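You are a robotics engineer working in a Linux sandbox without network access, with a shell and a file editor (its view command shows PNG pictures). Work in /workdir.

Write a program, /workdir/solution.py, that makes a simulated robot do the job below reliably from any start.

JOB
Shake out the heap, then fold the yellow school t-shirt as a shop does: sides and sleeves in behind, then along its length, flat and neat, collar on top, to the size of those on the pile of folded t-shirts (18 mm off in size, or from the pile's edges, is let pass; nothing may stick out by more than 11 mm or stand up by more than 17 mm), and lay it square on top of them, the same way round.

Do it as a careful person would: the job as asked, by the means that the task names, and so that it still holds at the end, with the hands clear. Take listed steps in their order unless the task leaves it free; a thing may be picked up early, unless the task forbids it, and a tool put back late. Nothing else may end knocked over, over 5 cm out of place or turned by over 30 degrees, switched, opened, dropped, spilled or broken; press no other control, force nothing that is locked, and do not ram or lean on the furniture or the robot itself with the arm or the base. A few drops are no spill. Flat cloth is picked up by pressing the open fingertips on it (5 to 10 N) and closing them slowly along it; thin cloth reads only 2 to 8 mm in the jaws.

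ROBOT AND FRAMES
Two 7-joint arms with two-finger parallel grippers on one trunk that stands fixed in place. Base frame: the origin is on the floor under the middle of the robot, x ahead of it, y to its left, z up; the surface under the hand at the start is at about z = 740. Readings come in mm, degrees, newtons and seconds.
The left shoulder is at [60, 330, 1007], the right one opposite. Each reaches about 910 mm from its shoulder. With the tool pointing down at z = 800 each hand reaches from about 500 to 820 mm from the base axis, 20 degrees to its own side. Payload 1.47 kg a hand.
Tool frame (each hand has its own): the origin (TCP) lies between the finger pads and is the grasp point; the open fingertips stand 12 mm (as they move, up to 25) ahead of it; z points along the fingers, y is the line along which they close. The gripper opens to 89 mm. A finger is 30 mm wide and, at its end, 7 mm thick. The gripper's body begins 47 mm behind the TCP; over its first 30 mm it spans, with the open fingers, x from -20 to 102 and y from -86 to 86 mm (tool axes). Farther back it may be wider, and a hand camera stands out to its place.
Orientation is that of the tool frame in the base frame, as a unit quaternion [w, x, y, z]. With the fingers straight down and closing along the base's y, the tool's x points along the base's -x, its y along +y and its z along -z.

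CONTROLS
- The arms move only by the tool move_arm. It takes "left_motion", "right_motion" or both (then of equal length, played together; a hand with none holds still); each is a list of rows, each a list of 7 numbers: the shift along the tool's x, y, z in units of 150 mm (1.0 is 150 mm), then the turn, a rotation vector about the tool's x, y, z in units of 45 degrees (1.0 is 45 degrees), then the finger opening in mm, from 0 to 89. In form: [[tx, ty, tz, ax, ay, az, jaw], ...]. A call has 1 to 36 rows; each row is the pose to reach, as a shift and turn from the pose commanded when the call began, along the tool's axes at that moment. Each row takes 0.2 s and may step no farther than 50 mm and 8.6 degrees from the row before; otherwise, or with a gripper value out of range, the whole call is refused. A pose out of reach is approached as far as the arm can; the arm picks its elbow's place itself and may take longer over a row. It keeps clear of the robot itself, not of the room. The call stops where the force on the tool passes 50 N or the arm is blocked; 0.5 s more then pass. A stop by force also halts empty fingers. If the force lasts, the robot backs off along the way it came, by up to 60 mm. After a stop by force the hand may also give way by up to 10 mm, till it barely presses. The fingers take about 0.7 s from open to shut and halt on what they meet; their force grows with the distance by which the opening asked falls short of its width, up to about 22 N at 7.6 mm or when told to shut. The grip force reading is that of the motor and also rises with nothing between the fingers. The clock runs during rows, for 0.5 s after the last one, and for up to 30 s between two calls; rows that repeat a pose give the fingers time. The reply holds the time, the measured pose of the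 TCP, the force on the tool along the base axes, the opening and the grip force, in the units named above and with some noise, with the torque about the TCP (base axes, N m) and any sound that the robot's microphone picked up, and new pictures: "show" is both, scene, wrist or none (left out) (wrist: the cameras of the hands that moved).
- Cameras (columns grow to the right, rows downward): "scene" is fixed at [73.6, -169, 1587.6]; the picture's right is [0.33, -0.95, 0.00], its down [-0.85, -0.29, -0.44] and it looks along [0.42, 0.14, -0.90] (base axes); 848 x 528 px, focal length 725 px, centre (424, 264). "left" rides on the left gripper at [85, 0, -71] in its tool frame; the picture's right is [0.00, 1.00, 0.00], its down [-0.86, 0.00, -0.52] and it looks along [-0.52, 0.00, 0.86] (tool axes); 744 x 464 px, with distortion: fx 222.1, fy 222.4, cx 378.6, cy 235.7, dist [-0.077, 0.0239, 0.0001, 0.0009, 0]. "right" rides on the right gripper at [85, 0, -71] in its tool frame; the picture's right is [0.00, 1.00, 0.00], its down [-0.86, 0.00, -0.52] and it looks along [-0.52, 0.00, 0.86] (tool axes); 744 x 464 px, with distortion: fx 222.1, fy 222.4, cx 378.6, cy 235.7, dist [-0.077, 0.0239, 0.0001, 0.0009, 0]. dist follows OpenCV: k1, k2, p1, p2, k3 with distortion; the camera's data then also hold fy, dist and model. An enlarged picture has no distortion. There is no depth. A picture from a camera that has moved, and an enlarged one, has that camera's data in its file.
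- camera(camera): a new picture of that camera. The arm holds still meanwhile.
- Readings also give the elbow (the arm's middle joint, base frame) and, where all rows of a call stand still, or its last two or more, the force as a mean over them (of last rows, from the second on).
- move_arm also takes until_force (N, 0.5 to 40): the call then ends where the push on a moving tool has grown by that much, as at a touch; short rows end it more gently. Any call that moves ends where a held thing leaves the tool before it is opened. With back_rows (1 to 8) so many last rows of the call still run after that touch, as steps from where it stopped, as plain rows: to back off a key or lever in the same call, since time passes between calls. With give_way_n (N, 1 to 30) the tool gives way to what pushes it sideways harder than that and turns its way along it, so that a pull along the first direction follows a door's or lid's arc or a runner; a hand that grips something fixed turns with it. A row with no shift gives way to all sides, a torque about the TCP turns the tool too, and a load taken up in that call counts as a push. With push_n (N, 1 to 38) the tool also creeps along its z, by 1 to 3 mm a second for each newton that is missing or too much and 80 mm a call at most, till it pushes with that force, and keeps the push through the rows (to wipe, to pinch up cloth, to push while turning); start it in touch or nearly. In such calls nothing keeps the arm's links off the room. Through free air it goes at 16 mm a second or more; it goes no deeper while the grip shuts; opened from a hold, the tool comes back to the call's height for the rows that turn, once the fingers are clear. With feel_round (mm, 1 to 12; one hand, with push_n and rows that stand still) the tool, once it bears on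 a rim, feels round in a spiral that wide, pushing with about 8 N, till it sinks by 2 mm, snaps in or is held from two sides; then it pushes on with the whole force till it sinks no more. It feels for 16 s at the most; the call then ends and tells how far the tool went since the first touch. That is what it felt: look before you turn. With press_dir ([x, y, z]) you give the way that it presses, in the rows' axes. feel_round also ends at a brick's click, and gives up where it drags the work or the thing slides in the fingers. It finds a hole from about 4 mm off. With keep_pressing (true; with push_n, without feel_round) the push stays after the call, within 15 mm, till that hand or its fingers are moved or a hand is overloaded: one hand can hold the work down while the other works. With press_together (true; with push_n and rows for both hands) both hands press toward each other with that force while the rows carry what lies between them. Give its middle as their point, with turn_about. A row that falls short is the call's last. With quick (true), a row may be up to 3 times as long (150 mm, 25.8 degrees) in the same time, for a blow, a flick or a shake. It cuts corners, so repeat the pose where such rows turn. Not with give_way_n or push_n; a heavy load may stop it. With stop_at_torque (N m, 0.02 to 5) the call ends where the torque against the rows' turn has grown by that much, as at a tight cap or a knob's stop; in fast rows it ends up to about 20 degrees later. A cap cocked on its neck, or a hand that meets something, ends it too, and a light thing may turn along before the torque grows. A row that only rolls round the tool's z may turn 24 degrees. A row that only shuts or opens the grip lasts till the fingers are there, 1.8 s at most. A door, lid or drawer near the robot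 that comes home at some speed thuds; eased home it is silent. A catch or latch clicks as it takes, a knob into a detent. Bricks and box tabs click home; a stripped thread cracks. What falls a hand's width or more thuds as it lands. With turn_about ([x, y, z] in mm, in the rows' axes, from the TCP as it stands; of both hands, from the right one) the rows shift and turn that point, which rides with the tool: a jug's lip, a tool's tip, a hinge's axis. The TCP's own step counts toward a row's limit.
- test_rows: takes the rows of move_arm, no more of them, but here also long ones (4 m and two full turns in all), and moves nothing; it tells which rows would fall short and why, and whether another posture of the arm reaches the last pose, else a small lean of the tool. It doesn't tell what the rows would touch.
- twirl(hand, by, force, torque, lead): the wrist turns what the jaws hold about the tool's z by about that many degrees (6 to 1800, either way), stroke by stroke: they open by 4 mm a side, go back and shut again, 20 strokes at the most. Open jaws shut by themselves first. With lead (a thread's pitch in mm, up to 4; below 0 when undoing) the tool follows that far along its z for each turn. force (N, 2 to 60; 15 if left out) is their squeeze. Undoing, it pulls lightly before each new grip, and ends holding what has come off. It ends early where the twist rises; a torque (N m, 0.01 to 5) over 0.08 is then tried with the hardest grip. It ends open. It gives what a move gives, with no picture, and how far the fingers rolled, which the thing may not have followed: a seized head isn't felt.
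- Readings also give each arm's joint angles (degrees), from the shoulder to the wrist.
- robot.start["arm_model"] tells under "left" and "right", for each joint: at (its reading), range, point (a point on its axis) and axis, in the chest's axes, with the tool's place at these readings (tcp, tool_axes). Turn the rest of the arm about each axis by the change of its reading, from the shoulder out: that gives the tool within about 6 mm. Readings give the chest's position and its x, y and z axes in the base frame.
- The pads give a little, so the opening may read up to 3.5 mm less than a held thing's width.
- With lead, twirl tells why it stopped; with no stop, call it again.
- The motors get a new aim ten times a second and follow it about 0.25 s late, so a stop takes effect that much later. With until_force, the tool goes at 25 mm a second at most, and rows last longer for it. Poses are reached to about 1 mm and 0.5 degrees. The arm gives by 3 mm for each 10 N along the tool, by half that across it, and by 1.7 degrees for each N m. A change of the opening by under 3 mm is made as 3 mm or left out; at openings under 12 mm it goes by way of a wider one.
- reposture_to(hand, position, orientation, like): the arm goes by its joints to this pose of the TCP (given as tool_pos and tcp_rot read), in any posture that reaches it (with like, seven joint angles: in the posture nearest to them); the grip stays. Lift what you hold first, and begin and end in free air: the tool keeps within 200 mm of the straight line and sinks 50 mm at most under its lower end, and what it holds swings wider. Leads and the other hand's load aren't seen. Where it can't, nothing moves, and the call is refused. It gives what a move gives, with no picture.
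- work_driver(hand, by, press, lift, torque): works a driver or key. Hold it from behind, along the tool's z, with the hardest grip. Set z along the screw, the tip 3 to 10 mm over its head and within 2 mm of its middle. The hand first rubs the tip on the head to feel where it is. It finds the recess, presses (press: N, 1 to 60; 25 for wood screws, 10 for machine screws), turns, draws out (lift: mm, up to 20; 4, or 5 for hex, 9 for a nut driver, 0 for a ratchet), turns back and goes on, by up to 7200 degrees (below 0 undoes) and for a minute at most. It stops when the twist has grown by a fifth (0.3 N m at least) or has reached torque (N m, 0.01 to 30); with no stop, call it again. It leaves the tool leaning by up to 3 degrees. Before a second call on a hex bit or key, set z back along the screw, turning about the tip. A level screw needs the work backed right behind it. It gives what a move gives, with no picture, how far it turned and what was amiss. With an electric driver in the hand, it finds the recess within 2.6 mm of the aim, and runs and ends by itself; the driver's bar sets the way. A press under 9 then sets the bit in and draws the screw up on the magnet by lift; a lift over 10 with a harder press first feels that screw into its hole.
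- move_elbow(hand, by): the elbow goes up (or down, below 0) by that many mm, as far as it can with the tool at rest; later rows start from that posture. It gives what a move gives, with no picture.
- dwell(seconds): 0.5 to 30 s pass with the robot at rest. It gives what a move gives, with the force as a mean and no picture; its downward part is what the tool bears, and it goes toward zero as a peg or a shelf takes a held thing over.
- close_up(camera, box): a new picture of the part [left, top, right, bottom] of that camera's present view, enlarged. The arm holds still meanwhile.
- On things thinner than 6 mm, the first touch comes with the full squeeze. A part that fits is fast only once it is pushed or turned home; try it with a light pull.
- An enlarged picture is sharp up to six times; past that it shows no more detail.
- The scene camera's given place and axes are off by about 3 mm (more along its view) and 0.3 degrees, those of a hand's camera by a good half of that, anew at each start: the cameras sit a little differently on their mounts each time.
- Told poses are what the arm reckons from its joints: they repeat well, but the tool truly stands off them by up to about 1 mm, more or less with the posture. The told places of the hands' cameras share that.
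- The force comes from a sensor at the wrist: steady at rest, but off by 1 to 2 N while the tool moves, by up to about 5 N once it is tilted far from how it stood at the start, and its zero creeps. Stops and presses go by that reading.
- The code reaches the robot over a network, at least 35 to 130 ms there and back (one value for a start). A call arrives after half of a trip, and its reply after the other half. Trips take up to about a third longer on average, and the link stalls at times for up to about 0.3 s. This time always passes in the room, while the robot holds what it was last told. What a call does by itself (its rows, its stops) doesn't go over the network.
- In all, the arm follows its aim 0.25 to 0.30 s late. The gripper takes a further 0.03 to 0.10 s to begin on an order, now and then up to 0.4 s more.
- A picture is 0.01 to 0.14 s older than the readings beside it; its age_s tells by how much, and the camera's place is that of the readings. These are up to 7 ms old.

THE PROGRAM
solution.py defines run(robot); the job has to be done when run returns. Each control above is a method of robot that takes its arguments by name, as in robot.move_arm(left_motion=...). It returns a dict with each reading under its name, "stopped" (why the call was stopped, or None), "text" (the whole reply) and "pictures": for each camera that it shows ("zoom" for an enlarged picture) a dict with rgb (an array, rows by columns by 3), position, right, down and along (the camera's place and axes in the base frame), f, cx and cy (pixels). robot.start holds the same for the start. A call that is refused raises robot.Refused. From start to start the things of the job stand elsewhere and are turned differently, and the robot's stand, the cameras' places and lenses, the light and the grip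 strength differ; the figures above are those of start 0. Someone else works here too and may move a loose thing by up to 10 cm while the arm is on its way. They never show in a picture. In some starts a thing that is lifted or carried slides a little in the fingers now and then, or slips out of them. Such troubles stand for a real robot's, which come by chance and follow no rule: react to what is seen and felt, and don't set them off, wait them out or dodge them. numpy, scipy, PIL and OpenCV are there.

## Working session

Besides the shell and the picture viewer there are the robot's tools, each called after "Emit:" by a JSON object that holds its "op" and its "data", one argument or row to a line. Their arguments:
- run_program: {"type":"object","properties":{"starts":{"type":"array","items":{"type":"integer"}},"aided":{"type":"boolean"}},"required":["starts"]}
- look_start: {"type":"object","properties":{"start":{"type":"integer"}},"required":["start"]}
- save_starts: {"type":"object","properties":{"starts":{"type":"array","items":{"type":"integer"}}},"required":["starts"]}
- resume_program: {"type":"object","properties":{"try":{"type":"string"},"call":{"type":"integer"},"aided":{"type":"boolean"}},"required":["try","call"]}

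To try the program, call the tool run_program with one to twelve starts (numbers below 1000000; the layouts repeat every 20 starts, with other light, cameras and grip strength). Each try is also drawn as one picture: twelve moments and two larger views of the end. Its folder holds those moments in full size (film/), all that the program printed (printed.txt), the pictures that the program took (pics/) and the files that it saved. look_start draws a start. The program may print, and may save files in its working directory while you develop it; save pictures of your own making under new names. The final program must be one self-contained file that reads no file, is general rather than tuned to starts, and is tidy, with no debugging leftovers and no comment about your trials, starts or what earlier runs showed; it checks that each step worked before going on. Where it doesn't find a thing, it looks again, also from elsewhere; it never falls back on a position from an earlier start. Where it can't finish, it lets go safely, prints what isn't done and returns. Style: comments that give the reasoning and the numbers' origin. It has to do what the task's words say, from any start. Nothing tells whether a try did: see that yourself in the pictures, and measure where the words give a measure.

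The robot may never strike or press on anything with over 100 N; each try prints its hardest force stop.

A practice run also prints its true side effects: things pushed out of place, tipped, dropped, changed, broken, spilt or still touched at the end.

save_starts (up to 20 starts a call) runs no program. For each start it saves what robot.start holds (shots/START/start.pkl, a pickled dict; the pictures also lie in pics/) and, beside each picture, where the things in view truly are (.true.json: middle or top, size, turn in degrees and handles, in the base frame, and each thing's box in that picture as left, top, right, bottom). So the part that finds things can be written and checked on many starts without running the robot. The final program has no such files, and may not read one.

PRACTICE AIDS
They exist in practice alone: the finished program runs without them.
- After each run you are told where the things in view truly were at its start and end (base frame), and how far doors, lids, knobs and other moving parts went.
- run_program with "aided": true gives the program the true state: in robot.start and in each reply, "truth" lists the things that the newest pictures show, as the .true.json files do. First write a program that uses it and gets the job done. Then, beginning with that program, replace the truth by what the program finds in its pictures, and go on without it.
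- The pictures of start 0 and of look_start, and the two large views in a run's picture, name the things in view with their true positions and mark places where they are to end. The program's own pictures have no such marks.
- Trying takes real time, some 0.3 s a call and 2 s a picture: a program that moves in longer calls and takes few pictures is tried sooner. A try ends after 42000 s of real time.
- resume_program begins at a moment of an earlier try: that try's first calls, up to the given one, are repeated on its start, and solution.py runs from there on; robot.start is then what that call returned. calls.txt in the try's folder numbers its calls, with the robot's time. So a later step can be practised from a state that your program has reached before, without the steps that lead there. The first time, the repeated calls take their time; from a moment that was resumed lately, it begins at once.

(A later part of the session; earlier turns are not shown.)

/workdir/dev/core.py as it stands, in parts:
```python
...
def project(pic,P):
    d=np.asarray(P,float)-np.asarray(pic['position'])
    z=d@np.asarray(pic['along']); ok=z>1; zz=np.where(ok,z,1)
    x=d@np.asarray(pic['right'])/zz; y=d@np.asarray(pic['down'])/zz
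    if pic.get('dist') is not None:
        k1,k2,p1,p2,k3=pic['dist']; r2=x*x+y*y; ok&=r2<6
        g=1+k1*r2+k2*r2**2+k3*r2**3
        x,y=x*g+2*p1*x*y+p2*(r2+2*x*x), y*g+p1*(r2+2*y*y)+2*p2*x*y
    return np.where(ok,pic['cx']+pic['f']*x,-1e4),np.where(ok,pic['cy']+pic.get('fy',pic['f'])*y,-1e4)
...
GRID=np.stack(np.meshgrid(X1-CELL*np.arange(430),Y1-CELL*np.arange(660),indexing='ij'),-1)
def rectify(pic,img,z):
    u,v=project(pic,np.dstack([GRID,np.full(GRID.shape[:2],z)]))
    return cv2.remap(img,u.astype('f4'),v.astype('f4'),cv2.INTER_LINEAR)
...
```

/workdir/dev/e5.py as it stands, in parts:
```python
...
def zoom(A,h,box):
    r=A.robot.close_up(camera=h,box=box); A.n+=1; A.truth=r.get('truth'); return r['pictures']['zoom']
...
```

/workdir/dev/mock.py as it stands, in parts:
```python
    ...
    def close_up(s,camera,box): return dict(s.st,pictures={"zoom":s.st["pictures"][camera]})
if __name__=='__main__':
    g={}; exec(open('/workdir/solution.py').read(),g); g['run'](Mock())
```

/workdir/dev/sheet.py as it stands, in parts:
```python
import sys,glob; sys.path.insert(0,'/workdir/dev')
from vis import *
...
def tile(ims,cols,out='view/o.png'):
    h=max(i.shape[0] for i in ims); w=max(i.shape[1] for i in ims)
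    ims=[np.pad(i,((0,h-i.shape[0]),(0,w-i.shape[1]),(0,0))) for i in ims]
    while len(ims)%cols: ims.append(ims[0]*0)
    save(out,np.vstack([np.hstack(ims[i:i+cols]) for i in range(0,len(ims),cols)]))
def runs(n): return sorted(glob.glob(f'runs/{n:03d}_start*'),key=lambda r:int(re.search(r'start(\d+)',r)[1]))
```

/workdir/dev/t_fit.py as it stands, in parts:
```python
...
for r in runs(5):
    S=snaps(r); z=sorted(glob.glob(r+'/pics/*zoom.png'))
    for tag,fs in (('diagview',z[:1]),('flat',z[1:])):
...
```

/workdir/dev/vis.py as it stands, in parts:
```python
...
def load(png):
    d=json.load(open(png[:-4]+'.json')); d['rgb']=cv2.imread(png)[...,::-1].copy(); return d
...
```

Emit:
{"op": "run_program", "data": {
  "starts": [0,1,2,3,4,5,6,7,8,9,10,11],
  "aided": true
}}

```text
start 0: the program ran to its end; ended at 130 s after 85 calls; force stops 0; side effects: none; picture: runs/008_start0/film.png
truly, at the start (base frame, mm): yellow school t-shirt middle [419.0, -60.0, 775.0], its own corners (two of the hem, then the upper outer ends) [[338.0, -55.0, 742.0], [414.0, -37.0, 741.0], [436.0, -158.0, 741.0], [358.0, 13.0, 743.0]], the middle of its top edge [510.0, -113.0, 741.0], 17% lying open; folded blue t-shirt middle [505.0, -482.0, 771.0], turned -57.0 degrees; folded green t-shirt middle [513.0, -484.0, 750.0], turned -60.0 degrees
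truly, at the end (base frame, mm): yellow school t-shirt middle [531.0, -473.0, 801.0], its own corners (two of the hem, then the upper outer ends) [[561.0, -384.0, 783.0], [600.0, -468.0, 783.0], [593.0, -419.0, 782.0], [603.0, -472.0, 794.0]], the middle of its top edge [614.0, -402.0, 776.0], 25% lying open; folded blue t-shirt middle [505.0, -483.0, 771.0], turned -57.0 degrees; folded green t-shirt middle [513.0, -484.0, 750.0], turned -60.0 degrees
off [24. -7.] turn 12 size 245 193 top 832.0

start 1: the program ran to its end; ended at 112 s after 45 calls; force stops 0; side effects: none; picture: runs/008_start1/film.png
truly, at the start (base frame, mm): yellow school t-shirt middle [420.0, -82.0, 777.0], its own corners (two of the hem, then the upper outer ends) [[432.0, -150.0, 742.0], [402.0, -105.0, 742.0], [410.0, 28.0, 741.0], [483.0, -96.0, 745.0]], the middle of its top edge [427.0, -48.0, 798.0], 16% lying open; folded blue t-shirt middle [400.0, -466.0, 771.0], turned -71.0 degrees; folded green t-shirt middle [407.0, -469.0, 750.0], turned -73.0 degrees
truly, at the end (base frame, mm): yellow school t-shirt middle [433.0, 46.0, 747.0], its own corners (two of the hem, then the upper outer ends) [[663.0, 185.0, 742.0], [667.0, -102.0, 756.0], [294.0, -80.0, 743.0], [328.0, 231.0, 741.0]], the middle of its top edge [220.0, 31.0, 742.0], 75% lying open; folded blue t-shirt middle [400.0, -466.0, 771.0], turned -71.0 degrees; folded green t-shirt middle [407.0, -469.0, 750.0], turned -73.0 degrees
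not opened

start 2: the program ran to its end; ended at 100 s after 47 calls; force stops 0; side effects: none; picture: runs/008_start2/film.png
truly, at the start (base frame, mm): yellow school t-shirt middle [400.0, -58.0, 777.0], its own corners (two of the hem, then the upper outer ends) [[388.0, 10.0, 742.0], [418.0, -35.0, 742.0], [410.0, -168.0, 741.0], [337.0, -44.0, 745.0]], the middle of its top edge [393.0, -92.0, 798.0], 16% lying open; folded blue t-shirt middle [401.0, -440.0, 771.0], turned -95.0 degrees; folded green t-shirt middle [406.0, -446.0, 750.0], turned -98.0 degrees
truly, at the end (base frame, mm): yellow school t-shirt middle [456.0, 45.0, 746.0], its own corners (two of the hem, then the upper outer ends) [[699.0, 223.0, 742.0], [678.0, -94.0, 751.0], [340.0, -108.0, 741.0], [416.0, 187.0, 759.0]], the middle of its top edge [247.0, 26.0, 742.0], 78% lying open; folded blue t-shirt middle [401.0, -440.0, 771.0], turned -95.0 degrees; folded green t-shirt middle [406.0, -446.0, 750.0], turned -98.0 degrees
not opened

start 3: the program ran to its end; ended at 105 s after 47 calls; force stops 0; side effects: none; picture: runs/008_start3/film.png
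truly, at the start (base frame, mm): yellow school t-shirt middle [401.0, -80.0, 775.0], its own corners (two of the hem, then the upper outer ends) [[482.0, -85.0, 742.0], [406.0, -103.0, 741.0], [384.0, 18.0, 741.0], [462.0, -153.0, 743.0]], the middle of its top edge [310.0, -27.0, 741.0], 17% lying open; folded blue t-shirt middle [472.0, -432.0, 771.0], turned -87.0 degrees
truly, at the end (base frame, mm): yellow school t-shirt middle [407.0, 36.0, 745.0], its own corners (two of the hem, then the upper outer ends) [[292.0, 323.0, 745.0], [507.0, 88.0, 754.0], [325.0, -262.0, 757.0], [607.0, 179.0, 746.0]], the middle of its top edge [528.0, -98.0, 742.0], 63% lying open; folded blue t-shirt middle [472.0, -432.0, 771.0], turned -87.0 degrees; folded green t-shirt middle [478.0, -437.0, 750.0], turned -89.0 degrees
not opened

start 4: the program ran to its end; ended at 124 s after 43 calls; force stops 0; side effects: none; picture: runs/008_start4/film.png
truly, at the start (base frame, mm): yellow school t-shirt middle [401.0, -80.0, 775.0], its own corners (two of the hem, then the upper outer ends) [[482.0, -85.0, 742.0], [406.0, -103.0, 741.0], [384.0, 18.0, 741.0], [462.0, -153.0, 743.0]], the middle of its top edge [310.0, -27.0, 741.0], 17% lying open; folded blue t-shirt middle [375.0, -449.0, 771.0], turned -75.0 degrees; folded green t-shirt middle [382.0, -452.0, 750.0], turned -78.0 degrees
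truly, at the end (base frame, mm): yellow school t-shirt middle [329.0, 66.0, 755.0], its own corners (two of the hem, then the upper outer ends) [[333.0, -164.0, 772.0], [324.0, -200.0, 752.0], [412.0, 83.0, 744.0], [411.0, 219.0, 744.0]], the middle of its top edge [324.0, 295.0, 742.0], 27% lying open; folded blue t-shirt middle [375.0, -449.0, 771.0], turned -75.0 degrees; folded green t-shirt middle [382.0, -452.0, 750.0], turned -78.0 degrees
not opened

start 5: the program ran to its end; ended at 112 s after 45 calls; force stops 0; side effects: none; picture: runs/008_start5/film.png
truly, at the start (base frame, mm): yellow school t-shirt middle [420.0, -82.0, 777.0], its own corners (two of the hem, then the upper outer ends) [[432.0, -150.0, 742.0], [402.0, -105.0, 742.0], [410.0, 28.0, 741.0], [483.0, -96.0, 745.0]], the middle of its top edge [427.0, -48.0, 798.0], 16% lying open; folded blue t-shirt middle [394.0, -408.0, 771.0], turned -78.0 degrees; folded green t-shirt middle [401.0, -412.0, 750.0], turned -81.0 degrees
truly, at the end (base frame, mm): yellow school t-shirt middle [401.0, 77.0, 746.0], its own corners (two of the hem, then the upper outer ends) [[321.0, 337.0, 748.0], [497.0, 135.0, 756.0], [319.0, -178.0, 765.0], [620.0, 177.0, 743.0]], the middle of its top edge [502.0, -81.0, 742.0], 61% lying open; folded blue t-shirt middle [394.0, -408.0, 771.0], turned -78.0 degrees; folded green t-shirt middle [401.0, -412.0, 750.0], turned -81.0 degrees
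not opened

start 6: the program ran to its end; ended at 111 s after 45 calls; force stops 1, the hardest at 50 N; side effects: none; picture: runs/008_start6/film.png
truly, at the start (base frame, mm): yellow school t-shirt middle [419.0, -60.0, 775.0], its own corners (two of the hem, then the upper outer ends) [[338.0, -55.0, 742.0], [414.0, -37.0, 741.0], [436.0, -158.0, 741.0], [358.0, 13.0, 743.0]], the middle of its top edge [510.0, -113.0, 741.0], 17% lying open; folded blue t-shirt middle [515.0, -426.0, 771.0], turned -62.0 degrees; folded green t-shirt middle [523.0, -427.0, 750.0], turned -64.0 degrees
truly, at the end (base frame, mm): yellow school t-shirt middle [386.0, 24.0, 747.0], its own corners (two of the hem, then the upper outer ends) [[307.0, 334.0, 753.0], [507.0, 90.0, 754.0], [285.0, -227.0, 766.0], [588.0, 118.0, 749.0]], the middle of its top edge [462.0, -138.0, 742.0], 54% lying open; folded blue t-shirt middle [515.0, -426.0, 771.0], turned -62.0 degrees; folded green t-shirt middle [523.0, -427.0, 750.0], turned -64.0 degrees
not opened

start 7: the program ran to its end; ended at 123 s after 43 calls; force stops 0; side effects: none; picture: runs/008_start7/film.png
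truly, at the start (base frame, mm): yellow school t-shirt middle [420.0, -82.0, 777.0], its own corners (two of the hem, then the upper outer ends) [[432.0, -150.0, 742.0], [402.0, -105.0, 742.0], [410.0, 28.0, 741.0], [483.0, -96.0, 745.0]], the middle of its top edge [427.0, -48.0, 798.0], 16% lying open; folded blue t-shirt middle [515.0, -463.0, 771.0], turned -82.0 degrees; folded green t-shirt middle [522.0, -468.0, 750.0], turned -85.0 degrees
truly, at the end (base frame, mm): yellow school t-shirt middle [415.0, 23.0, 747.0], its own corners (two of the hem, then the upper outer ends) [[305.0, 305.0, 748.0], [440.0, 106.0, 763.0], [288.0, -188.0, 747.0], [653.0, 126.0, 744.0]], the middle of its top edge [531.0, -131.0, 742.0], 65% lying open; folded blue t-shirt middle [515.0, -463.0, 771.0], turned -82.0 degrees; folded green t-shirt middle [522.0, -468.0, 750.0], turned -85.0 degrees
not opened

start 8: the program ran to its end; ended at 122 s after 43 calls; force stops 1, the hardest at 52 N; side effects: none; picture: runs/008_start8/film.png
truly, at the start (base frame, mm): yellow school t-shirt middle [400.0, -58.0, 777.0], its own corners (two of the hem, then the upper outer ends) [[388.0, 10.0, 742.0], [418.0, -35.0, 742.0], [410.0, -168.0, 741.0], [337.0, -44.0, 745.0]], the middle of its top edge [393.0, -92.0, 798.0], 16% lying open; folded blue t-shirt middle [455.0, -431.0, 771.0], turned -69.0 degrees; folded green t-shirt middle [463.0, -434.0, 750.0], turned -72.0 degrees
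truly, at the end (base frame, mm): yellow school t-shirt middle [398.0, 49.0, 746.0], its own corners (two of the hem, then the upper outer ends) [[322.0, 342.0, 750.0], [498.0, 93.0, 750.0], [333.0, -223.0, 759.0], [599.0, 188.0, 744.0]], the middle of its top edge [517.0, -85.0, 742.0], 61% lying open; folded blue t-shirt middle [455.0, -431.0, 771.0], turned -69.0 degrees; folded green t-shirt middle [463.0, -434.0, 750.0], turned -72.0 degrees
not opened

start 9: the program ran to its end; ended at 113 s after 45 calls; force stops 0; side effects: none; picture: runs/008_start9/film.png
truly, at the start (base frame, mm): yellow school t-shirt middle [420.0, -82.0, 777.0], its own corners (two of the hem, then the upper outer ends) [[432.0, -150.0, 742.0], [402.0, -105.0, 742.0], [410.0, 28.0, 741.0], [483.0, -96.0, 745.0]], the middle of its top edge [427.0, -48.0, 798.0], 16% lying open; folded blue t-shirt middle [431.0, -466.0, 771.0], turned -113.0 degrees; folded green t-shirt middle [434.0, -474.0, 750.0], turned -116.0 degrees
truly, at the end (base frame, mm): yellow school t-shirt middle [405.0, 44.0, 746.0], its own corners (two of the hem, then the upper outer ends) [[314.0, 338.0, 755.0], [503.0, 92.0, 756.0], [330.0, -243.0, 759.0], [615.0, 168.0, 746.0]], the middle of its top edge [515.0, -97.0, 743.0], 62% lying open; folded blue t-shirt middle [431.0, -466.0, 771.0], turned -113.0 degrees; folded green t-shirt middle [434.0, -474.0, 750.0], turned -116.0 degrees
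not opened

start 10: the program ran to its end; ended at 122 s after 45 calls; force stops 0; side effects: none; picture: runs/008_start10/film.png
truly, at the start (base frame, mm): yellow school t-shirt middle [420.0, -82.0, 777.0], its own corners (two of the hem, then the upper outer ends) [[432.0, -150.0, 742.0], [402.0, -105.0, 742.0], [410.0, 28.0, 741.0], [483.0, -96.0, 745.0]], the middle of its top edge [427.0, -48.0, 798.0], 16% lying open; folded blue t-shirt middle [409.0, -531.0, 771.0], turned -101.0 degrees; folded green t-shirt middle [414.0, -537.0, 750.0], turned -104.0 degrees
truly, at the end (base frame, mm): yellow school t-shirt middle [415.0, 68.0, 745.0], its own corners (two of the hem, then the upper outer ends) [[343.0, 333.0, 757.0], [485.0, 138.0, 751.0], [337.0, -190.0, 757.0], [650.0, 165.0, 745.0]], the middle of its top edge [528.0, -90.0, 742.0], 68% lying open
not opened

start 11: the program ran to its end; ended at 121 s after 43 calls; force stops 0; side effects: none; picture: runs/008_start11/film.png
truly, at the start (base frame, mm): yellow school t-shirt middle [420.0, -82.0, 777.0], its own corners (two of the hem, then the upper outer ends) [[432.0, -150.0, 742.0], [402.0, -105.0, 742.0], [410.0, 28.0, 741.0], [483.0, -96.0, 745.0]], the middle of its top edge [427.0, -48.0, 798.0], 16% lying open; folded blue t-shirt middle [419.0, -447.0, 771.0], turned -83.0 degrees; folded green t-shirt middle [425.0, -452.0, 750.0], turned -86.0 degrees
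truly, at the end (base frame, mm): yellow school t-shirt middle [358.0, 10.0, 749.0], its own corners (two of the hem, then the upper outer ends) [[321.0, 322.0, 742.0], [475.0, 121.0, 742.0], [329.0, -239.0, 753.0], [523.0, 33.0, 741.0]], the middle of its top edge [338.0, -186.0, 751.0], 39% lying open; folded blue t-shirt middle [419.0, -447.0, 771.0], turned -83.0 degrees; folded green t-shirt middle [425.0, -452.0, 750.0], turned -86.0 degrees
not opened
```

```bash
cd /workdir; for i in 0 1 2 3 4 5 6 7 8 9 10 11; do echo "== $i"; grep -E 'FIT|HOLD|EMPTY|stopped|stretched' runs/008_start$i/log.txt | grep -v 'as much as was asked' | cut -c1-170; done
cat > dev/looks.py <<'E'
import sys; sys.path.insert(0,'/workdir/dev')
from sheet import *
exec(open('/workdir/dev/core.py').read()); exec(open('/workdir/dev/shape.py').read())
def pairs(r):
    """survey pairs: wide zooms taken from the view poses"""
    z=[load(f)|{'file':f} for f in sorted(glob.glob(r+'/pics/*zoom.png'))]
    z=[p for p in z if p['position'][2]>1150 and p['f']<430]
    return [z[i:i+2] for i in range(0,len(z)-1,2)]
def merged(pics,z=743):
    a,b=[rectify(p,p['rgb'],z) for p in pics]; left=(GRID[...,1]>35)[...,None]
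    return np.where(left,a,b)
def crop(im,k=.8,label=''):
    im=cv2.resize(np.ascontiguousarray(im[80:390,70:410]),None,fx=k,fy=k,interpolation=cv2.INTER_AREA); cv2.putText(im,label,(2,12),0,.45,(255,255,255)); return im
if __name__=='__main__':
    n=int(sys.argv[1]); cols=int(sys.argv[2]); ims=[]
    for r in runs(n):
        P=pairs(r)[:cols]; row=[crop(merged(p),.75,r.split('start')[1]+' '+p[0]['file'][-12:-9]) for p in P]
        ims+=row+[row[0]*0]*(cols-len(row))
    tile(ims,cols*2)
E
python3 dev/looks.py 8 4
```

```text
== 0
stretched to 527.0
FIT score 769.5 outside 15.2 cover 0.8 hem 1.0 sh 0.0 badge 0.0 a 357.3 t [193.0, 73.3]
HOLD hem toward True [642.0, 209.2] [627.1, -104.4] [267, -273]
FIT score 837.3 outside 84.9 cover 1.0 hem 0.5 sh 1.0 badge 4168.0 a 185.6 t [718.7, 64.9]
HOLD hem toward False [263.4, 177.7] [294.2, -134.8] [276, -264]
FIT score 1018.1 outside 35.0 cover 1.0 hem 0.9 sh 1.0 badge 0.0 a 3.5 t [300.1, 24.6]
EMPTY ['right']
TEST {'stopped': None, 'text': 'every row is in reach', 'every row is in reach': ''}
== 1
stretched to 507.0
FIT score 275.4 outside 27.6 cover 0.4 hem 0.0 sh 0.0 badge 0.0 a 306.1 t [110.9, 227.4]
stretched to 543.0
FIT score 288.8 outside 36.2 cover 0.5 hem 0.0 sh 0.0 badge 0.0 a 37.5 t [71.1, -137.1]
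stretched to 578.9
FIT score 765.2 outside 21.2 cover 0.7 hem 0.0 sh 1.0 badge 3004.0 a 136.3 t [536.2, -114.0]
HOLD sh90 toward True [554.2, -6.7] [429.9, -136.9] [226, -314]
FIT score 522.1 outside 26.6 cover 0.8 hem 0.1 sh 0.7 badge 0.0 a 360.2 t [213.9, 25.4]
== 2
stretched to 590.1
FIT score 685.2 outside 25.8 cover 0.6 hem 0.0 sh 1.0 badge 0.0 a 143.8 t [534.8, -106.7]
HOLD sh90 toward True [549.3, -5.7] [442.8, -150.9] [234, -306]
FIT score 481.9 outside 20.0 cover 0.7 hem 0.2 sh 0.7 badge 0.0 a -0.7 t [249.5, 34.1]
stretched to 606.7
FIT score 771.4 outside 15.3 cover 0.6 hem 0.0 sh 1.0 badge 324.0 a 136.2 t [520.3, -93.9]
HOLD sh90 toward True [547.9, 4.2] [423.4, -125.7] [226, -314]
FIT score 472.4 outside 32.4 cover 0.8 hem 0.0 sh 0.9 badge 0.0 a 2.0 t [237.6, 28.1]
== 3
stretched to 528.1
FIT score 783.2 outside 11.5 cover 0.7 hem 0.9 sh 0.0 badge 0.0 a 353.3 t [173.6, 61.5]
HOLD hem toward True [618.0, 167.1] [581.2, -144.7] [263, -277]
FIT score 755.9 outside 68.0 cover 0.9 hem 0.4 sh 0.9 badge 4432.0 a 184.5 t [717.6, 56.1]
HOLD sh105 toward True [641.7, 155.4] [658.4, -54.0] [275, -265]
FIT score 558.5 outside 26.0 cover 0.8 hem 0.1 sh 0.7 badge 0.0 a 3.2 t [225.7, -9.9]
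stretched to 601.8
FIT score 719.5 outside 30.4 cover 0.6 hem 0.0 sh 1.0 badge 0.0 a 142.5 t [541.5, -107.6]
== 4
stretched to 512.8
FIT score 514.6 outside 5.8 cover 0.5 hem 0.1 sh 0.0 badge 156.0 a 302.7 t [181.5, 265.5]
stretched to 469.2
FIT score 370.5 outside 111.2 cover 0.4 hem 0.5 sh 0.0 badge 0.0 a 188.6 t [764.7, 110.4]
stretched to 422.7
FIT score 263.2 outside 34.6 cover 0.3 hem 0.0 sh 0.0 badge 0.0 a 94.6 t [510.6, -264.6]
stretched to 491.2
FIT score 290.5 outside 27.4 cover 0.3 hem 0.0 sh 0.0 badge 0.0 a 267.8 t [210.8, 298.1]
== 5
stretched to 544.8
FIT score 405.5 outside 28.8 cover 0.5 hem 0.0 sh 0.0 badge 176.0 a 66.5 t [219.0, -187.3]
stretched to 600.3
FIT score 758.1 outside 21.4 cover 0.6 hem 0.0 sh 1.0 badge 120.0 a 138.3 t [531.2, -106.0]
HOLD sh90 toward True [545.5, 1.8] [425.8, -132.7] [228, -312]
FIT score 487.2 outside 8.4 cover 0.8 hem 0.0 sh 0.3 badge 0.0 a 356.3 t [239.5, 26.3]
stretched to 578.5
FIT score 851.1 outside 3.8 cover 0.6 hem 0.0 sh 1.0 badge 1160.0 a 134.6 t [513.6, -88.6]
== 6
stretched to 513.7
FIT score 440.1 outside 82.5 cover 0.5 hem 0.0 sh 1.0 badge 3872.0 a 205.5 t [515.4, 140.0]
HOLD sh90 toward True [433.3, 200.6] [510.8, 38.1] [295, -245]
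FIT score 573.5 outside 24.8 cover 0.7 hem 0.0 sh 0.0 badge 0.0 a 1.6 t [247.0, -2.8]
stretched to 558.3
FIT score 300.8 outside 7.6 cover 0.4 hem 0.0 sh 0.0 badge 0.0 a 129.8 t [483.2, -171.7]
  #36 rows 14q t 87.3 dt 3.5 real 35 gap 475 stopped in row 12 (left hand): the force on the tool passed its limit at 50 N (the readings are from after the stop); the com
stretched to 555.3
FIT score 635.5 outside 30.8 cover 0.6 hem 0.0 sh 1.0 badge 0.0 a 132.0 t [475.5, -147.0]
== 7
stretched to 480.4
FIT score 550.6 outside 8.8 cover 0.5 hem 0.0 sh 0.0 badge 164.0 a 107.4 t [336.8, -190.8]
stretched to 490.2
FIT score 525.9 outside 8.5 cover 0.4 hem 0.0 sh 0.0 badge 180.0 a 109.1 t [343.5, -188.0]
stretched to 491.5
FIT score 446.4 outside 11.0 cover 0.4 hem 0.0 sh 0.0 badge 180.0 a 112.0 t [349.3, -189.3]
stretched to 495.9
FIT score 681.1 outside 14.9 cover 0.7 hem 0.0 sh 1.0 badge 4012.0 a 133.9 t [542.7, -138.1]
== 8
stretched to 564.5
FIT score 532.5 outside 68.4 cover 0.6 hem 0.0 sh 0.3 badge 0.0 a 145.0 t [511.4, -54.8]
stretched to 573.9
FIT score 498.7 outside 75.5 cover 0.6 hem 0.0 sh 0.0 badge 0.0 a 134.6 t [474.1, -60.6]
  #24 rows 14q t 71.1 dt 3.2 real 47 gap 488 stopped in row 11 (left hand): the force on the tool passed its limit at 52 N (the readings are from after the stop); the com
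stretched to 560.1
FIT score 560.2 outside 61.4 cover 0.6 hem 0.0 sh 0.0 badge 0.0 a 130.4 t [463.1, -116.9]
stretched to 587.2
FIT score 612.8 outside 33.5 cover 0.6 hem 0.0 sh 1.0 badge 0.0 a 143.7 t [536.6, -89.4]
== 9
stretched to 508.3
FIT score 391.9 outside 47.9 cover 0.5 hem 0.0 sh 0.0 badge 164.0 a 273.9 t [283.7, 283.1]
stretched to 595.2
FIT score 774.9 outside 20.5 cover 0.7 hem 0.0 sh 1.0 badge 2540.0 a 141.8 t [555.5, -110.7]
HOLD sh90 toward True [563.3, -2.3] [451.9, -143.7] [232, -308]
FIT score 584.2 outside 38.6 cover 0.8 hem 0.6 sh 0.0 badge 0.0 a 357.9 t [231.1, 70.0]
stretched to 585.7
FIT score 651.3 outside 37.3 cover 0.6 hem 0.0 sh 0.9 badge 0.0 a 138.8 t [527.7, -103.9]
== 10
stretched to 520.5
FIT score 459.7 outside 53.7 cover 0.5 hem 0.0 sh 0.0 badge 120.0 a 64.8 t [200.2, -150.1]
stretched to 578.5
FIT score 733.8 outside 9.3 cover 0.6 hem 0.0 sh 1.0 badge 2820.0 a 132.3 t [528.5, -95.8]
HOLD sh90 toward True [562.7, 0.3] [429.7, -120.9] [222, -138]
FIT score 518.5 outside 44.6 cover 0.7 hem 0.0 sh 0.0 badge 0.0 a 1.1 t [244.5, -38.8]
stretched to 583.6
FIT score 677.9 outside 22.2 cover 0.7 hem 0.0 sh 1.0 badge 2980.0 a 134.4 t [544.2, -101.9]
== 11
stretched to 494.9
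FIT score 368.4 outside 15.9 cover 0.4 hem 0.0 sh 0.0 badge 164.0 a 106.9 t [326.9, -196.0]
stretched to 509.9
FIT score 346.1 outside 68.4 cover 0.4 hem 0.0 sh 0.0 badge 0.0 a 102.8 t [270.2, -189.8]
stretched to 532.6
FIT score 368.6 outside 50.1 cover 0.5 hem 0.0 sh 0.0 badge 20.0 a 272.9 t [446.1, 284.1]
stretched to 553.3
FIT score 303.3 outside 40.4 cover 0.4 hem 0.1 sh 0.0 badge 0.0 a 326.0 t [67.7, 182.6]
```

View /workdir/view/o.png

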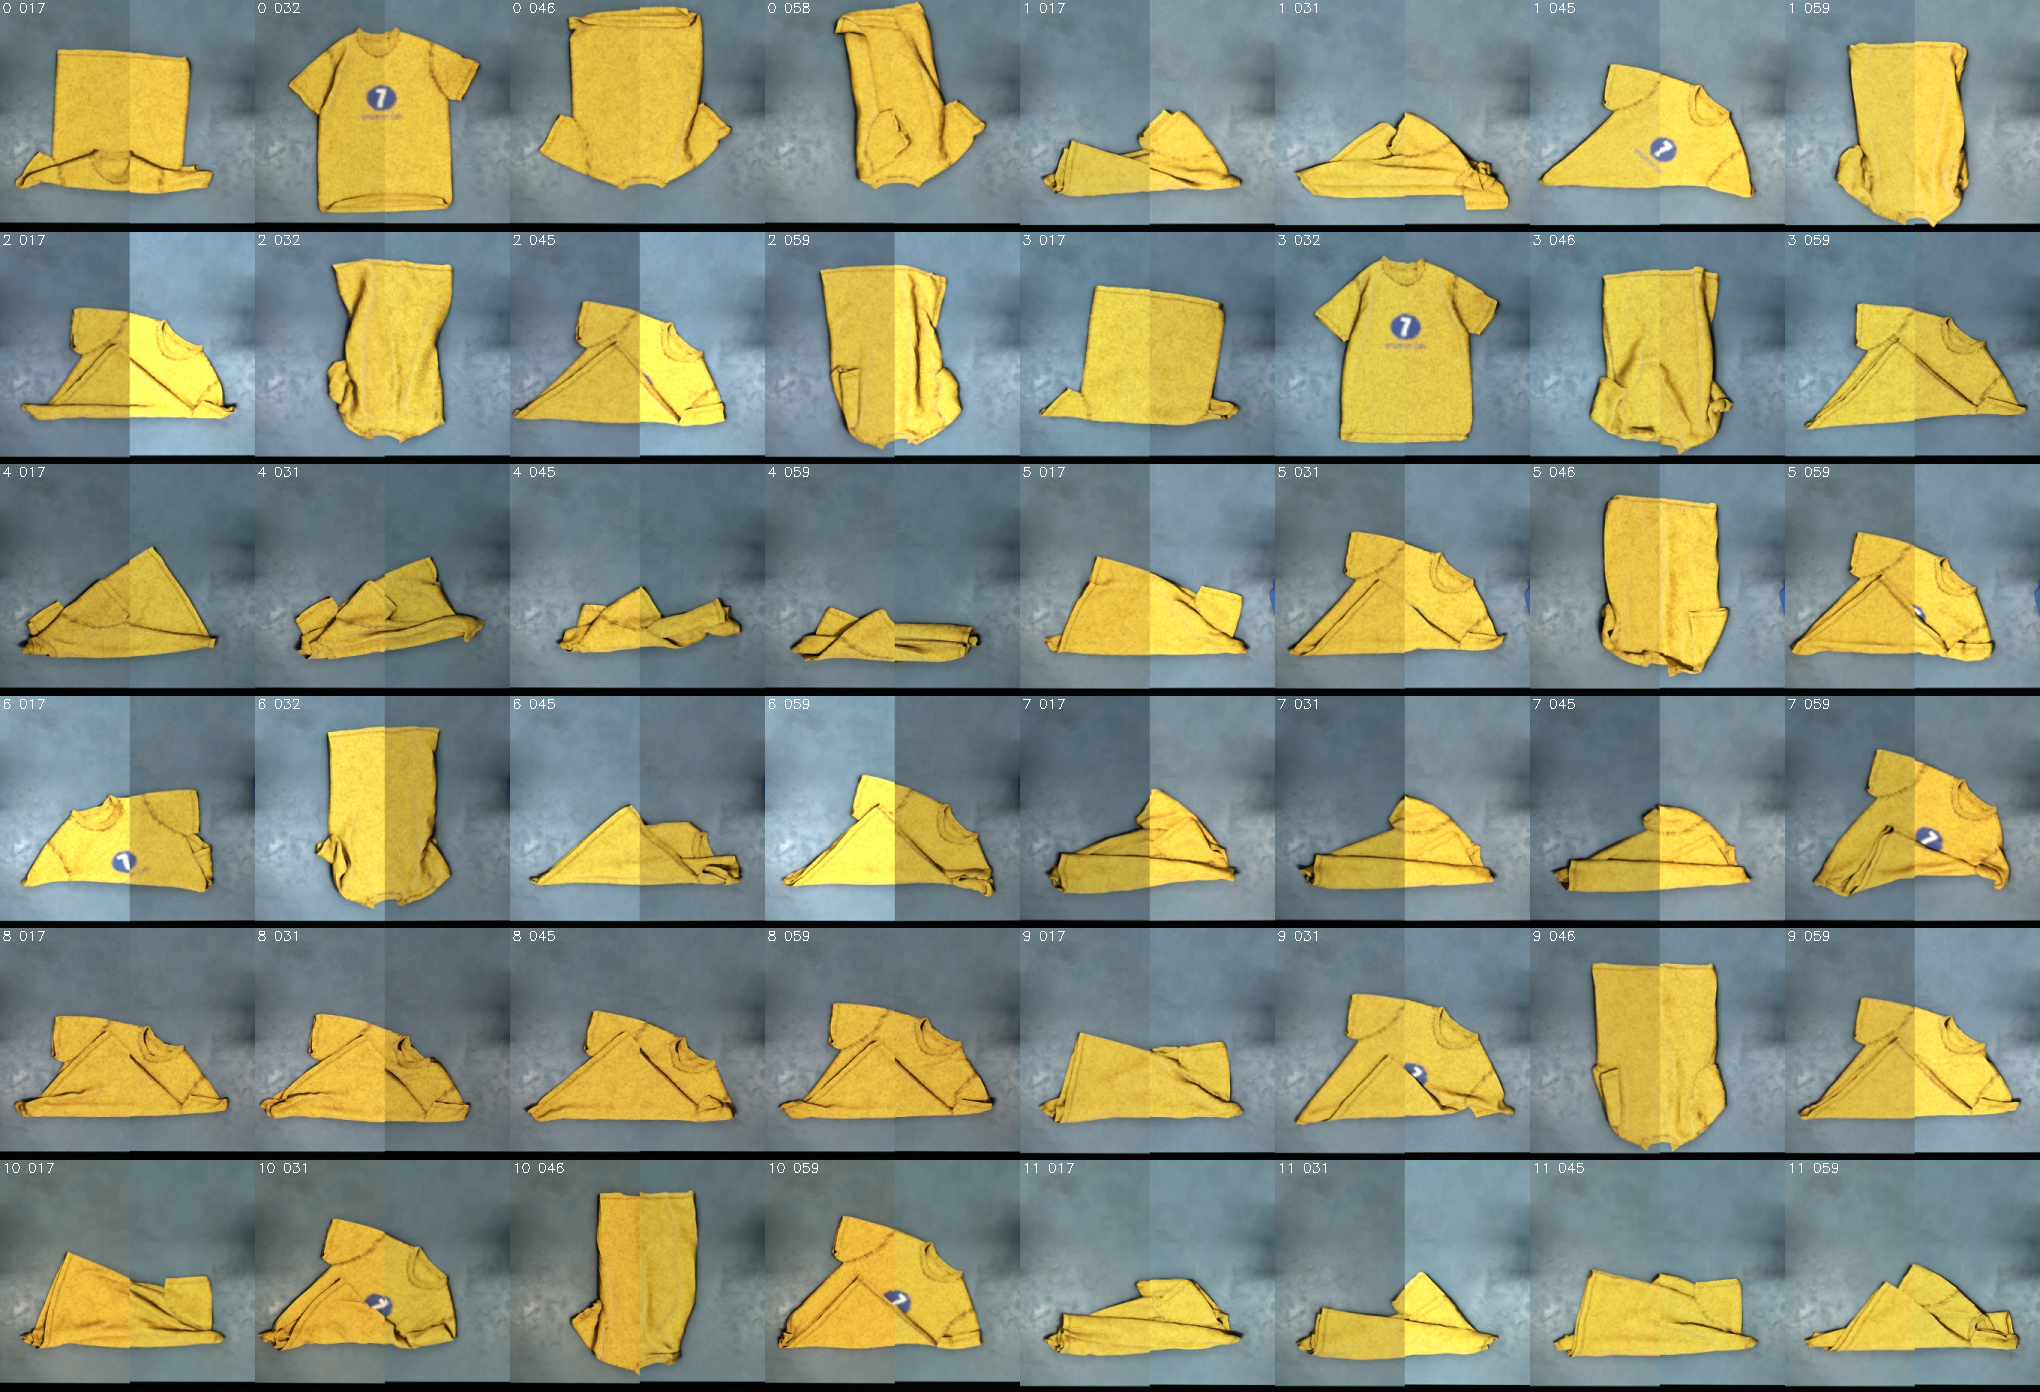

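```bash
cd /workdir; cut -c1-190 runs/008_start0/log.txt | sed -n '30,200p' | grep -v '^SNAP' | cut -c1-150; grep -B8 -A3 'passed its limit' runs/008_start6/log.txt | cut -c1-220
python3 - <<'E'
import sys; sys.path.insert(0,'dev')
from sheet import *
fs=sorted(glob.glob('runs/008_start0/pics/*.png')); fs=[f for f in fs if int(f.split('/')[-1][:3])>=19]
print([f.split('/')[-1][:-4] for f in fs])
ims=[]
for f in fs:
    im=load(f)['rgb']; k=min(280/im.shape[1],200/im.shape[0]); im=cv2.resize(im,None,fx=k,fy=k,interpolation=cv2.INTER_AREA); cv2.putText(im,f.split('/')[-1][:-4],(2,12),0,.45,(255,0,255)); ims.append(im)
tile(ims,7,'view/a.png')
E
```

```text
      right [480.0, -235.0, 1120.0, -270.0, 0.0, 12.0, 89.0] off 1.2 0.3 open 88.8 F [0.0, 0.2, 0.1]
FIT score 769.5 outside 15.2 cover 0.8 hem 1.0 sh 0.0 badge 0.0 a 357.3 t [193.0, 73.3]
HOLD hem toward True [642.0, 209.2] [627.1, -104.4] [267, -273]
  #14 rows 8q t 43.3 dt 2.6 real 39 gap 204 
      left [664.5, 208.2, 761.6, 267.3, 0.0, 0.0, 45.0] off 4.0 0.3 open 45.1 F [-0.6, 0.4, 6.1]
      right [649.6, -105.5, 761.6, -272.7, 0.0, 0.0, 45.0] off 5.3 0.2 open 45.1 F [-0.2, -1.0, 5.3]
  #15 rows 6 t 45.1 dt 1.8 real 79 gap 204 
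      left [642.0, 209.2, 776.6, 267.3, 0.0, 0.0, 0.0] off 0.6 0.5 open 4.8 F [0.1, 0.3, -0.3]
      right [627.1, -104.4, 776.6, -272.7, 0.0, 0.0, 0.0] off 2.7 0.2 open 1.9 F [-0.2, -0.2, 0.1]
  #18 rows 13q t 49.0 dt 3.9 real 114 gap 204 
      left [480.0, 193.0, 1232.0, 270.0, 0.0, 0.0, 0.0] off 1.5 0.2 open 4.8 F [0.0, 0.1, -0.5]
      right [480.0, -123.0, 1232.0, -270.0, 0.0, 0.0, 0.0] off 1.6 0.4 open 1.9 F [0.3, 0.4, -0.2]
  #20 rows 15q t 52.9 dt 3.9 real 129 gap 206 
      left [285.0, 193.0, 771.6, 270.0, 0.0, 0.0, 0.0] off 0.8 0.2 open 4.1 F [0.2, 0.2, 0.7]
      right [285.0, -123.0, 771.6, -270.0, 0.0, 0.0, 0.0] off 1.2 0.2 open 1.9 F [0.0, 0.2, 1.0]
  #23 rows 8q t 55.5 dt 2.6 real 53 gap 206 
      left [480.0, 305.0, 1120.0, 270.0, 0.0, -12.0, 89.0] off 0.9 0.2 open 88.8 F [0.2, 0.0, 0.5]
      right [480.0, -235.0, 1120.0, -270.0, 0.0, 12.0, 89.0] off 1.9 0.2 open 88.8 F [-0.1, 0.3, -0.1]
FIT score 837.3 outside 84.9 cover 1.0 hem 0.5 sh 1.0 badge 4168.0 a 185.6 t [718.7, 64.9]
HOLD hem toward False [263.4, 177.7] [294.2, -134.8] [276, -264]
  #26 rows 8q t 58.7 dt 3.2 real 44 gap 204 
      left [241.0, 175.5, 761.6, 275.6, 0.0, 0.0, 45.0] off 3.8 0.5 open 46.2 F [0.8, 1.6, 7.2]
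      right [271.8, -137.0, 761.6, -264.4, 0.0, 0.0, 45.0] off 4.2 0.9 open 42.5 F [-0.6, 0.1, 8.8]
  #27 rows 6 t 60.5 dt 1.8 real 64 gap 204 
      left [263.4, 177.7, 776.6, 275.6, 0.0, 0.0, 0.0] off 0.4 0.3 open 4.4 F [0.0, -0.1, 0.0]
      right [294.2, -134.8, 776.6, -264.4, 0.0, 0.0, 0.0] off 1.5 0.3 open 4.4 F [0.1, 0.5, 0.0]
  #30 rows 12q t 64.0 dt 3.5 real 110 gap 204 
      left [400.0, 193.0, 1232.0, 270.0, 0.0, 0.0, 0.0] off 0.5 0.3 open 4.4 F [0.0, -0.4, -0.8]
      right [400.0, -123.0, 1232.0, -270.0, 0.0, 0.0, 0.0] off 1.0 0.2 open 4.4 F [-0.2, 0.5, 0.1]
  #32 rows 13q t 67.4 dt 3.4 real 122 gap 206 
      left [715.0, 193.0, 771.6, 270.0, 0.0, 0.0, 0.0] off 1.3 0.3 open 4.4 F [0.5, -0.5, 1.5]
      right [715.0, -123.0, 771.6, -270.0, 0.0, 0.0, 0.0] off 2.2 0.2 open 4.4 F [0.2, 0.5, 0.8]
  #35 rows 8q t 70.3 dt 2.9 real 78 gap 206 
      left [480.0, 305.0, 1120.0, 270.0, 0.0, -12.0, 89.0] off 3.6 0.7 open 88.8 F [-0.3, 0.0, 1.6]
      right [480.0, -235.0, 1120.0, -270.0, 0.0, 12.0, 89.0] off 3.4 0.6 open 88.8 F [-0.5, 0.0, 0.9]
FIT score 1018.1 outside 35.0 cover 1.0 hem 0.9 sh 1.0 badge 0.0 a 3.5 t [300.1, 24.6]
FOLD side0 [('left', [420.0, 265.0], [433.0, 22.0], 184), ('right', [755.0, -105.0], [749.0, -11.0], -176)]
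  #38 rows 10q t 73.5 dt 3.2 real 50 gap 376 
      left [418.6, 290.6, 760.6, 183.5, 0.0, 0.0, 52.0] off 3.5 0.4 open 53.3 F [-1.2, -0.9, 6.7]
      right [754.7, -127.7, 762.6, -176.5, 3.8, 1.1, 45.0] off 4.6 0.3 open 45.5 F [-0.3, 0.1, 4.8]
  #39 rows 6 t 75.3 dt 1.8 real 74 gap 336 
      left [420.2, 264.7, 776.6, 183.5, 0.0, 0.0, 0.0] off 0.7 0.2 open 3.3 F [0.0, -0.1, 0.1]
      right [753.3, -105.3, 777.5, -176.5, 3.8, 1.2, 0.0] off 2.1 0.1 open 3.7 F [0.0, 0.1, 0.1]
  #42 rows 8 t 77.9 dt 2.6 real 94 gap 44 
      left [432.6, 21.7, 776.6, 183.5, 0.0, 0.0, 0.0] off 0.4 0.3 open 3.3 F [0.4, 0.3, 0.5]
      right [745.3, -12.7, 777.6, -176.5, 9.1, 4.2, 0.0] off 2.4 0.3 open 3.7 F [0.0, 0.5, 0.4]
  #45 rows 19q t 83.5 dt 5.6 real 133 gap 19 
      left [480.0, 305.0, 1120.0, 270.0, 0.0, -12.0, 89.0] off 0.8 0.3 open 88.8 F [-0.1, 0.0, 0.1]
      right [480.0, -235.0, 1120.0, -270.0, 0.0, 12.0, 89.0] off 2.4 0.3 open 88.8 F [0.0, 0.0, -0.4]
refit 370.6 3.4 [303.9, 35.9]
FOLD side1 [('left', [743.0, 170.0], [743.0, 173.0], 183), ('right', [478.0, -171.0], [435.0, 55.0], -177)]
  #48 rows 10q t 86.6 dt 3.1 real 49 gap 315 
      left [741.5, 192.6, 761.6, 183.4, 0.0, 0.0, 45.0] off 6.0 0.6 open 45.9 F [-1.2, -0.7, 7.5]
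      right [479.4, -197.4, 760.6, -176.6, 0.0, 0.0, 52.0] off 4.1 0.6 open 52.5 F [-0.5, 0.5, 6.2]
  #49 rows 6 t 89.2 dt 2.6 real 103 gap 275 
      left [742.8, 170.2, 776.6, 183.4, 0.0, 0.0, 0.0] off 0.9 0.3 open 3.7 F [0.3, 0.1, 0.0]
      right [477.9, -171.5, 776.6, -176.6, 0.0, 0.0, 0.0] off 1.7 0.4 open 3.0 F [0.4, 0.2, 0.1]
  #52 rows 8 t 91.7 dt 2.5 real 85 gap 73 
      left [742.6, 173.5, 775.6, 183.4, 0.0, 0.0, 0.0] off 1.0 0.3 open 3.7 F [-0.2, 0.2, 0.3]
      right [435.1, 54.6, 780.6, -176.6, 0.0, 0.0, 0.0] off 1.6 0.2 open 3.0 F [0.3, 0.3, 0.2]
  #55 rows 10q t 95.3 dt 3.6 real 82 gap 49 
      left [480.0, 305.0, 1120.0, 270.0, 0.0, -12.0, 89.0] off 1.1 0.3 open 88.8 F [0.3, 0.0, 0.4]
      right [480.0, -235.0, 1120.0, -270.0, 0.0, 12.0, 89.0] off 0.3 0.1 open 88.4 F [0.1, 0.0, -0.1]
BOX [546.1, 40.2] 5.2 size [467.9, 222.6] out lo [13.5, 4.0] out hi [7.0, 39.2]
FOLD length [('left', [746.0, 146.0], [343.0, 110.0], 275), ('right', [762.0, -28.0], [359.0, -64.0], -265)]
  #58 rows 9q t 98.3 dt 3.0 real 39 gap 81 
      left [767.2, 148.3, 763.9, 275.2, 3.9, -1.0, 45.0] off 4.9 0.4 open 44.8 F [-0.8, -0.3, 5.5]
      right [778.5, -28.5, 764.1, -264.8, 16.6, 7.0, 45.0] off 4.5 0.2 open 45.9 F [-1.6, 0.4, 4.6]
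  #59 rows 6 t 101.4 dt 3.1 real 120 gap 74 
      left [746.4, 145.9, 778.6, 275.2, 0.0, 0.0, 0.0] off 1.6 0.4 open 2.2 F [-0.1, 0.2, -0.1]
      right [757.4, -30.0, 779.0, -264.8, 11.0, 4.7, 0.0] off 2.0 0.2 open 0.0 F [0.0, 0.8, 0.0]
EMPTY ['right']
  #62 rows 6q t 103.4 dt 2.0 real 67 gap 76 
      right [770.5, -28.9, 762.3, -264.8, 14.7, 6.2, 51.0] off 6.7 0.5 open 52.9 F [-1.3, 0.9, 4.4]
  #63 rows 6 t 105.2 dt 1.8 real 64 gap 74 
      right [746.2, -30.8, 778.0, -264.8, 9.2, 4.0, 0.0] off 2.7 0.3 open 2.2 F [0.8, 0.5, 0.1]
  #65 rows 14 t 108.9 dt 3.7 real 118 gap 65 
      left [343.1, 109.5, 786.6, 275.2, 0.0, 0.0, 0.0] off 0.2 0.3 open 2.2 F [0.2, 0.1, 0.2]
      right [370.7, -63.3, 786.6, -264.8, 0.0, 0.0, 0.0] off 2.1 0.2 open 2.2 F [0.0, -0.2, 0.5]
  #68 rows 9q t 111.8 dt 2.9 real 80 gap 65 
      left [480.0, 400.0, 1120.0, 270.0, 0.0, -12.0, 89.0] off 1.1 0.3 open 88.8 F [-0.1, 0.0, 0.4]
      right [435.5, 55.2, 1080.0, -270.0, 0.0, 0.0, 89.0] off 1.2 0.3 open 88.8 F [0.1, 0.2, -0.2]
BOX [442.2, 37.3] 3.0 size [237.9, 240.4] out lo [14.2, 1.5] out hi [3.2, 3.5]
BUNDLE tilt 0 yaw -267.0 -237.0
  #70 rows 7q t 114.0 dt 2.2 real 43 gap 263 
      right [549.5, 43.0, 768.5, -267.0, 0.0, 0.0, 37.0] off 2.3 0.2 open 36.6 F [0.1, 0.4, 2.6]
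  #71 rows 6 t 115.8 dt 1.8 real 79 gap 298 
      right [531.0, 42.0, 782.6, -267.0, 0.0, 0.0, 0.0] off 2.5 0.3 open 4.4 F [0.4, -0.1, -0.3]
  #73 rows 8 t 118.2 dt 2.4 real 81 gap 261 
      right [372.3, 33.6, 1068.4, -267.0, 0.0, 0.0, 0.0] off 2.0 0.1 open 4.4 F [0.0, 0.2, -0.9]
  #76 rows 10q t 121.7 dt 3.5 real 96 gap 285 
      left [470.0, -60.0, 1080.0, 270.0, 0.0, -20.0, 89.0] off 2.1 0.3 open 88.8 F [0.2, -0.3, 0.4]
      right [617.0, -409.2, 1066.9, -237.0, 16.8, 10.9, 0.0] off 1.8 0.3 open 4.4 F [0.1, 0.2, -1.3]
TEST {'stopped': None, 'text': 'every row is in reach', 'every row is in reach': ''}
  #79 rows 6 t 123.7 dt 2.0 real 54 gap 308 
      right [471.8, -503.5, 943.5, -237.0, 16.8, 10.9, 0.0] off 0.8 0.2 open 4.1 F [0.1, 0.1, -0.6]
  #81 rows 5 t 126.2 dt 2.5 real 90 gap 353 
      right [420.8, -536.7, 820.1, -237.0, 16.8, 10.9, 0.0] off 1.9 0.1 open 4.4 F [0.5, 0.9, 0.5]
  #83 rows 10q t 129.8 dt 3.6 real 70 gap 340 
      left [480.0, 400.0, 1120.0, 270.0, 0.0, -12.0, 89.0] off 3.8 0.3 open 88.8 F [0.1, -0.2, 0.5]
      right [505.0, -457.0, 1080.0, -270.0, 0.0, 0.0, 89.0] off 1.3 0.2 open 88.8 F [0.2, 0.0, 0.1]
BOX [528.8, -474.6] 45.3 size [245.4, 193.0] out lo [7.1, 10.5] out hi [8.1, 4.6]
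RESULT off [24.0, -6.7] turn 12.3 size 245.4 193.0
  #32 rows 14q t 80.9 dt 3.5 real 170 gap 420 
      left [330.0, 329.2, 785.0, 270.0, 0.0, 0.0, 0.0] off 1.4 0.1 open 5.4 F [0.2, -1.7, -0.1]
      right [330.0, -219.2, 785.0, -270.0, 0.0, 0.0, 0.0] off 0.3 0.7 open 7.1 F [-0.4, 1.6, -0.1]
  #33 rows 5q t 83.8 dt 2.9 real 62 gap 433 
      left [480.0, 305.0, 1120.0, 270.0, 0.0, -12.0, 89.0] off 0.5 0.2 open 88.4 F [-0.1, 0.2, -0.3]
      right [480.0, -235.0, 1120.0, -270.0, 0.0, 12.0, 89.0] off 1.5 0.6 open 88.4 F [-0.4, -0.1, 0.3]
SNAP look2 n 35 own [[319.0, 325.0, 754.0], [507.0, 71.0, 751.0], [312.0, -212.0, 773.0], [434.0, 66.0, 741.0]] neck [383.0, -159.0, 744.0] open 0.4 top 792.0 corners [[319.0, 325.0, 754.0], [310.0, 329.0, 752.0], [316.0
FIT score 300.8 outside 7.6 cover 0.4 hem 0.0 sh 0.0 badge 0.0 a 129.8 t [483.2, -171.7]
  #36 rows 14q t 87.3 dt 3.5 real 35 gap 475 stopped in row 12 (left hand): the force on the tool passed its limit at 50 N (the readings are from after the stop); the commanded pose is now the measured one
      left [308.4, 304.1, 776.6, 276.8, 0.0, 0.0, 0.0] off 11.7 0.2 open 3.7 F [0.1, 0.0, 0.0]
  #37 rows 27q t 95.4 dt 8.1 real 242 gap 228 
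      left [420.0, 490.0, 830.0, 270.0, 0.0, 0.0, 0.0] off 3.0 0.3 open 3.1 F [0.2, 0.1, -0.5]
['022_zoom', '023_zoom', '026_scene', '028_zoom', '029_zoom', '032_zoom', '033_zoom', '037_zoom', '038_zoom', '040_scene', '042_zoom', '043_zoom', '046_zoom', '047_zoom', '051_zoom', '052_zoom', '054_zoom', '055_zoom', '058_zoom', '059_zoom', '063_zoom', '064_zoom', '066_zoom', '067_zoom', '070_zoom', '071_zoom', '075_zoom', '076_zoom', '079_zoom', '082_zoom', '083_zoom', '085_zoom', '089_zoom', '091_left', '092_scene', '094_left', '097_zoom', '100_zoom', '102_zoom', '103_zoom']
```

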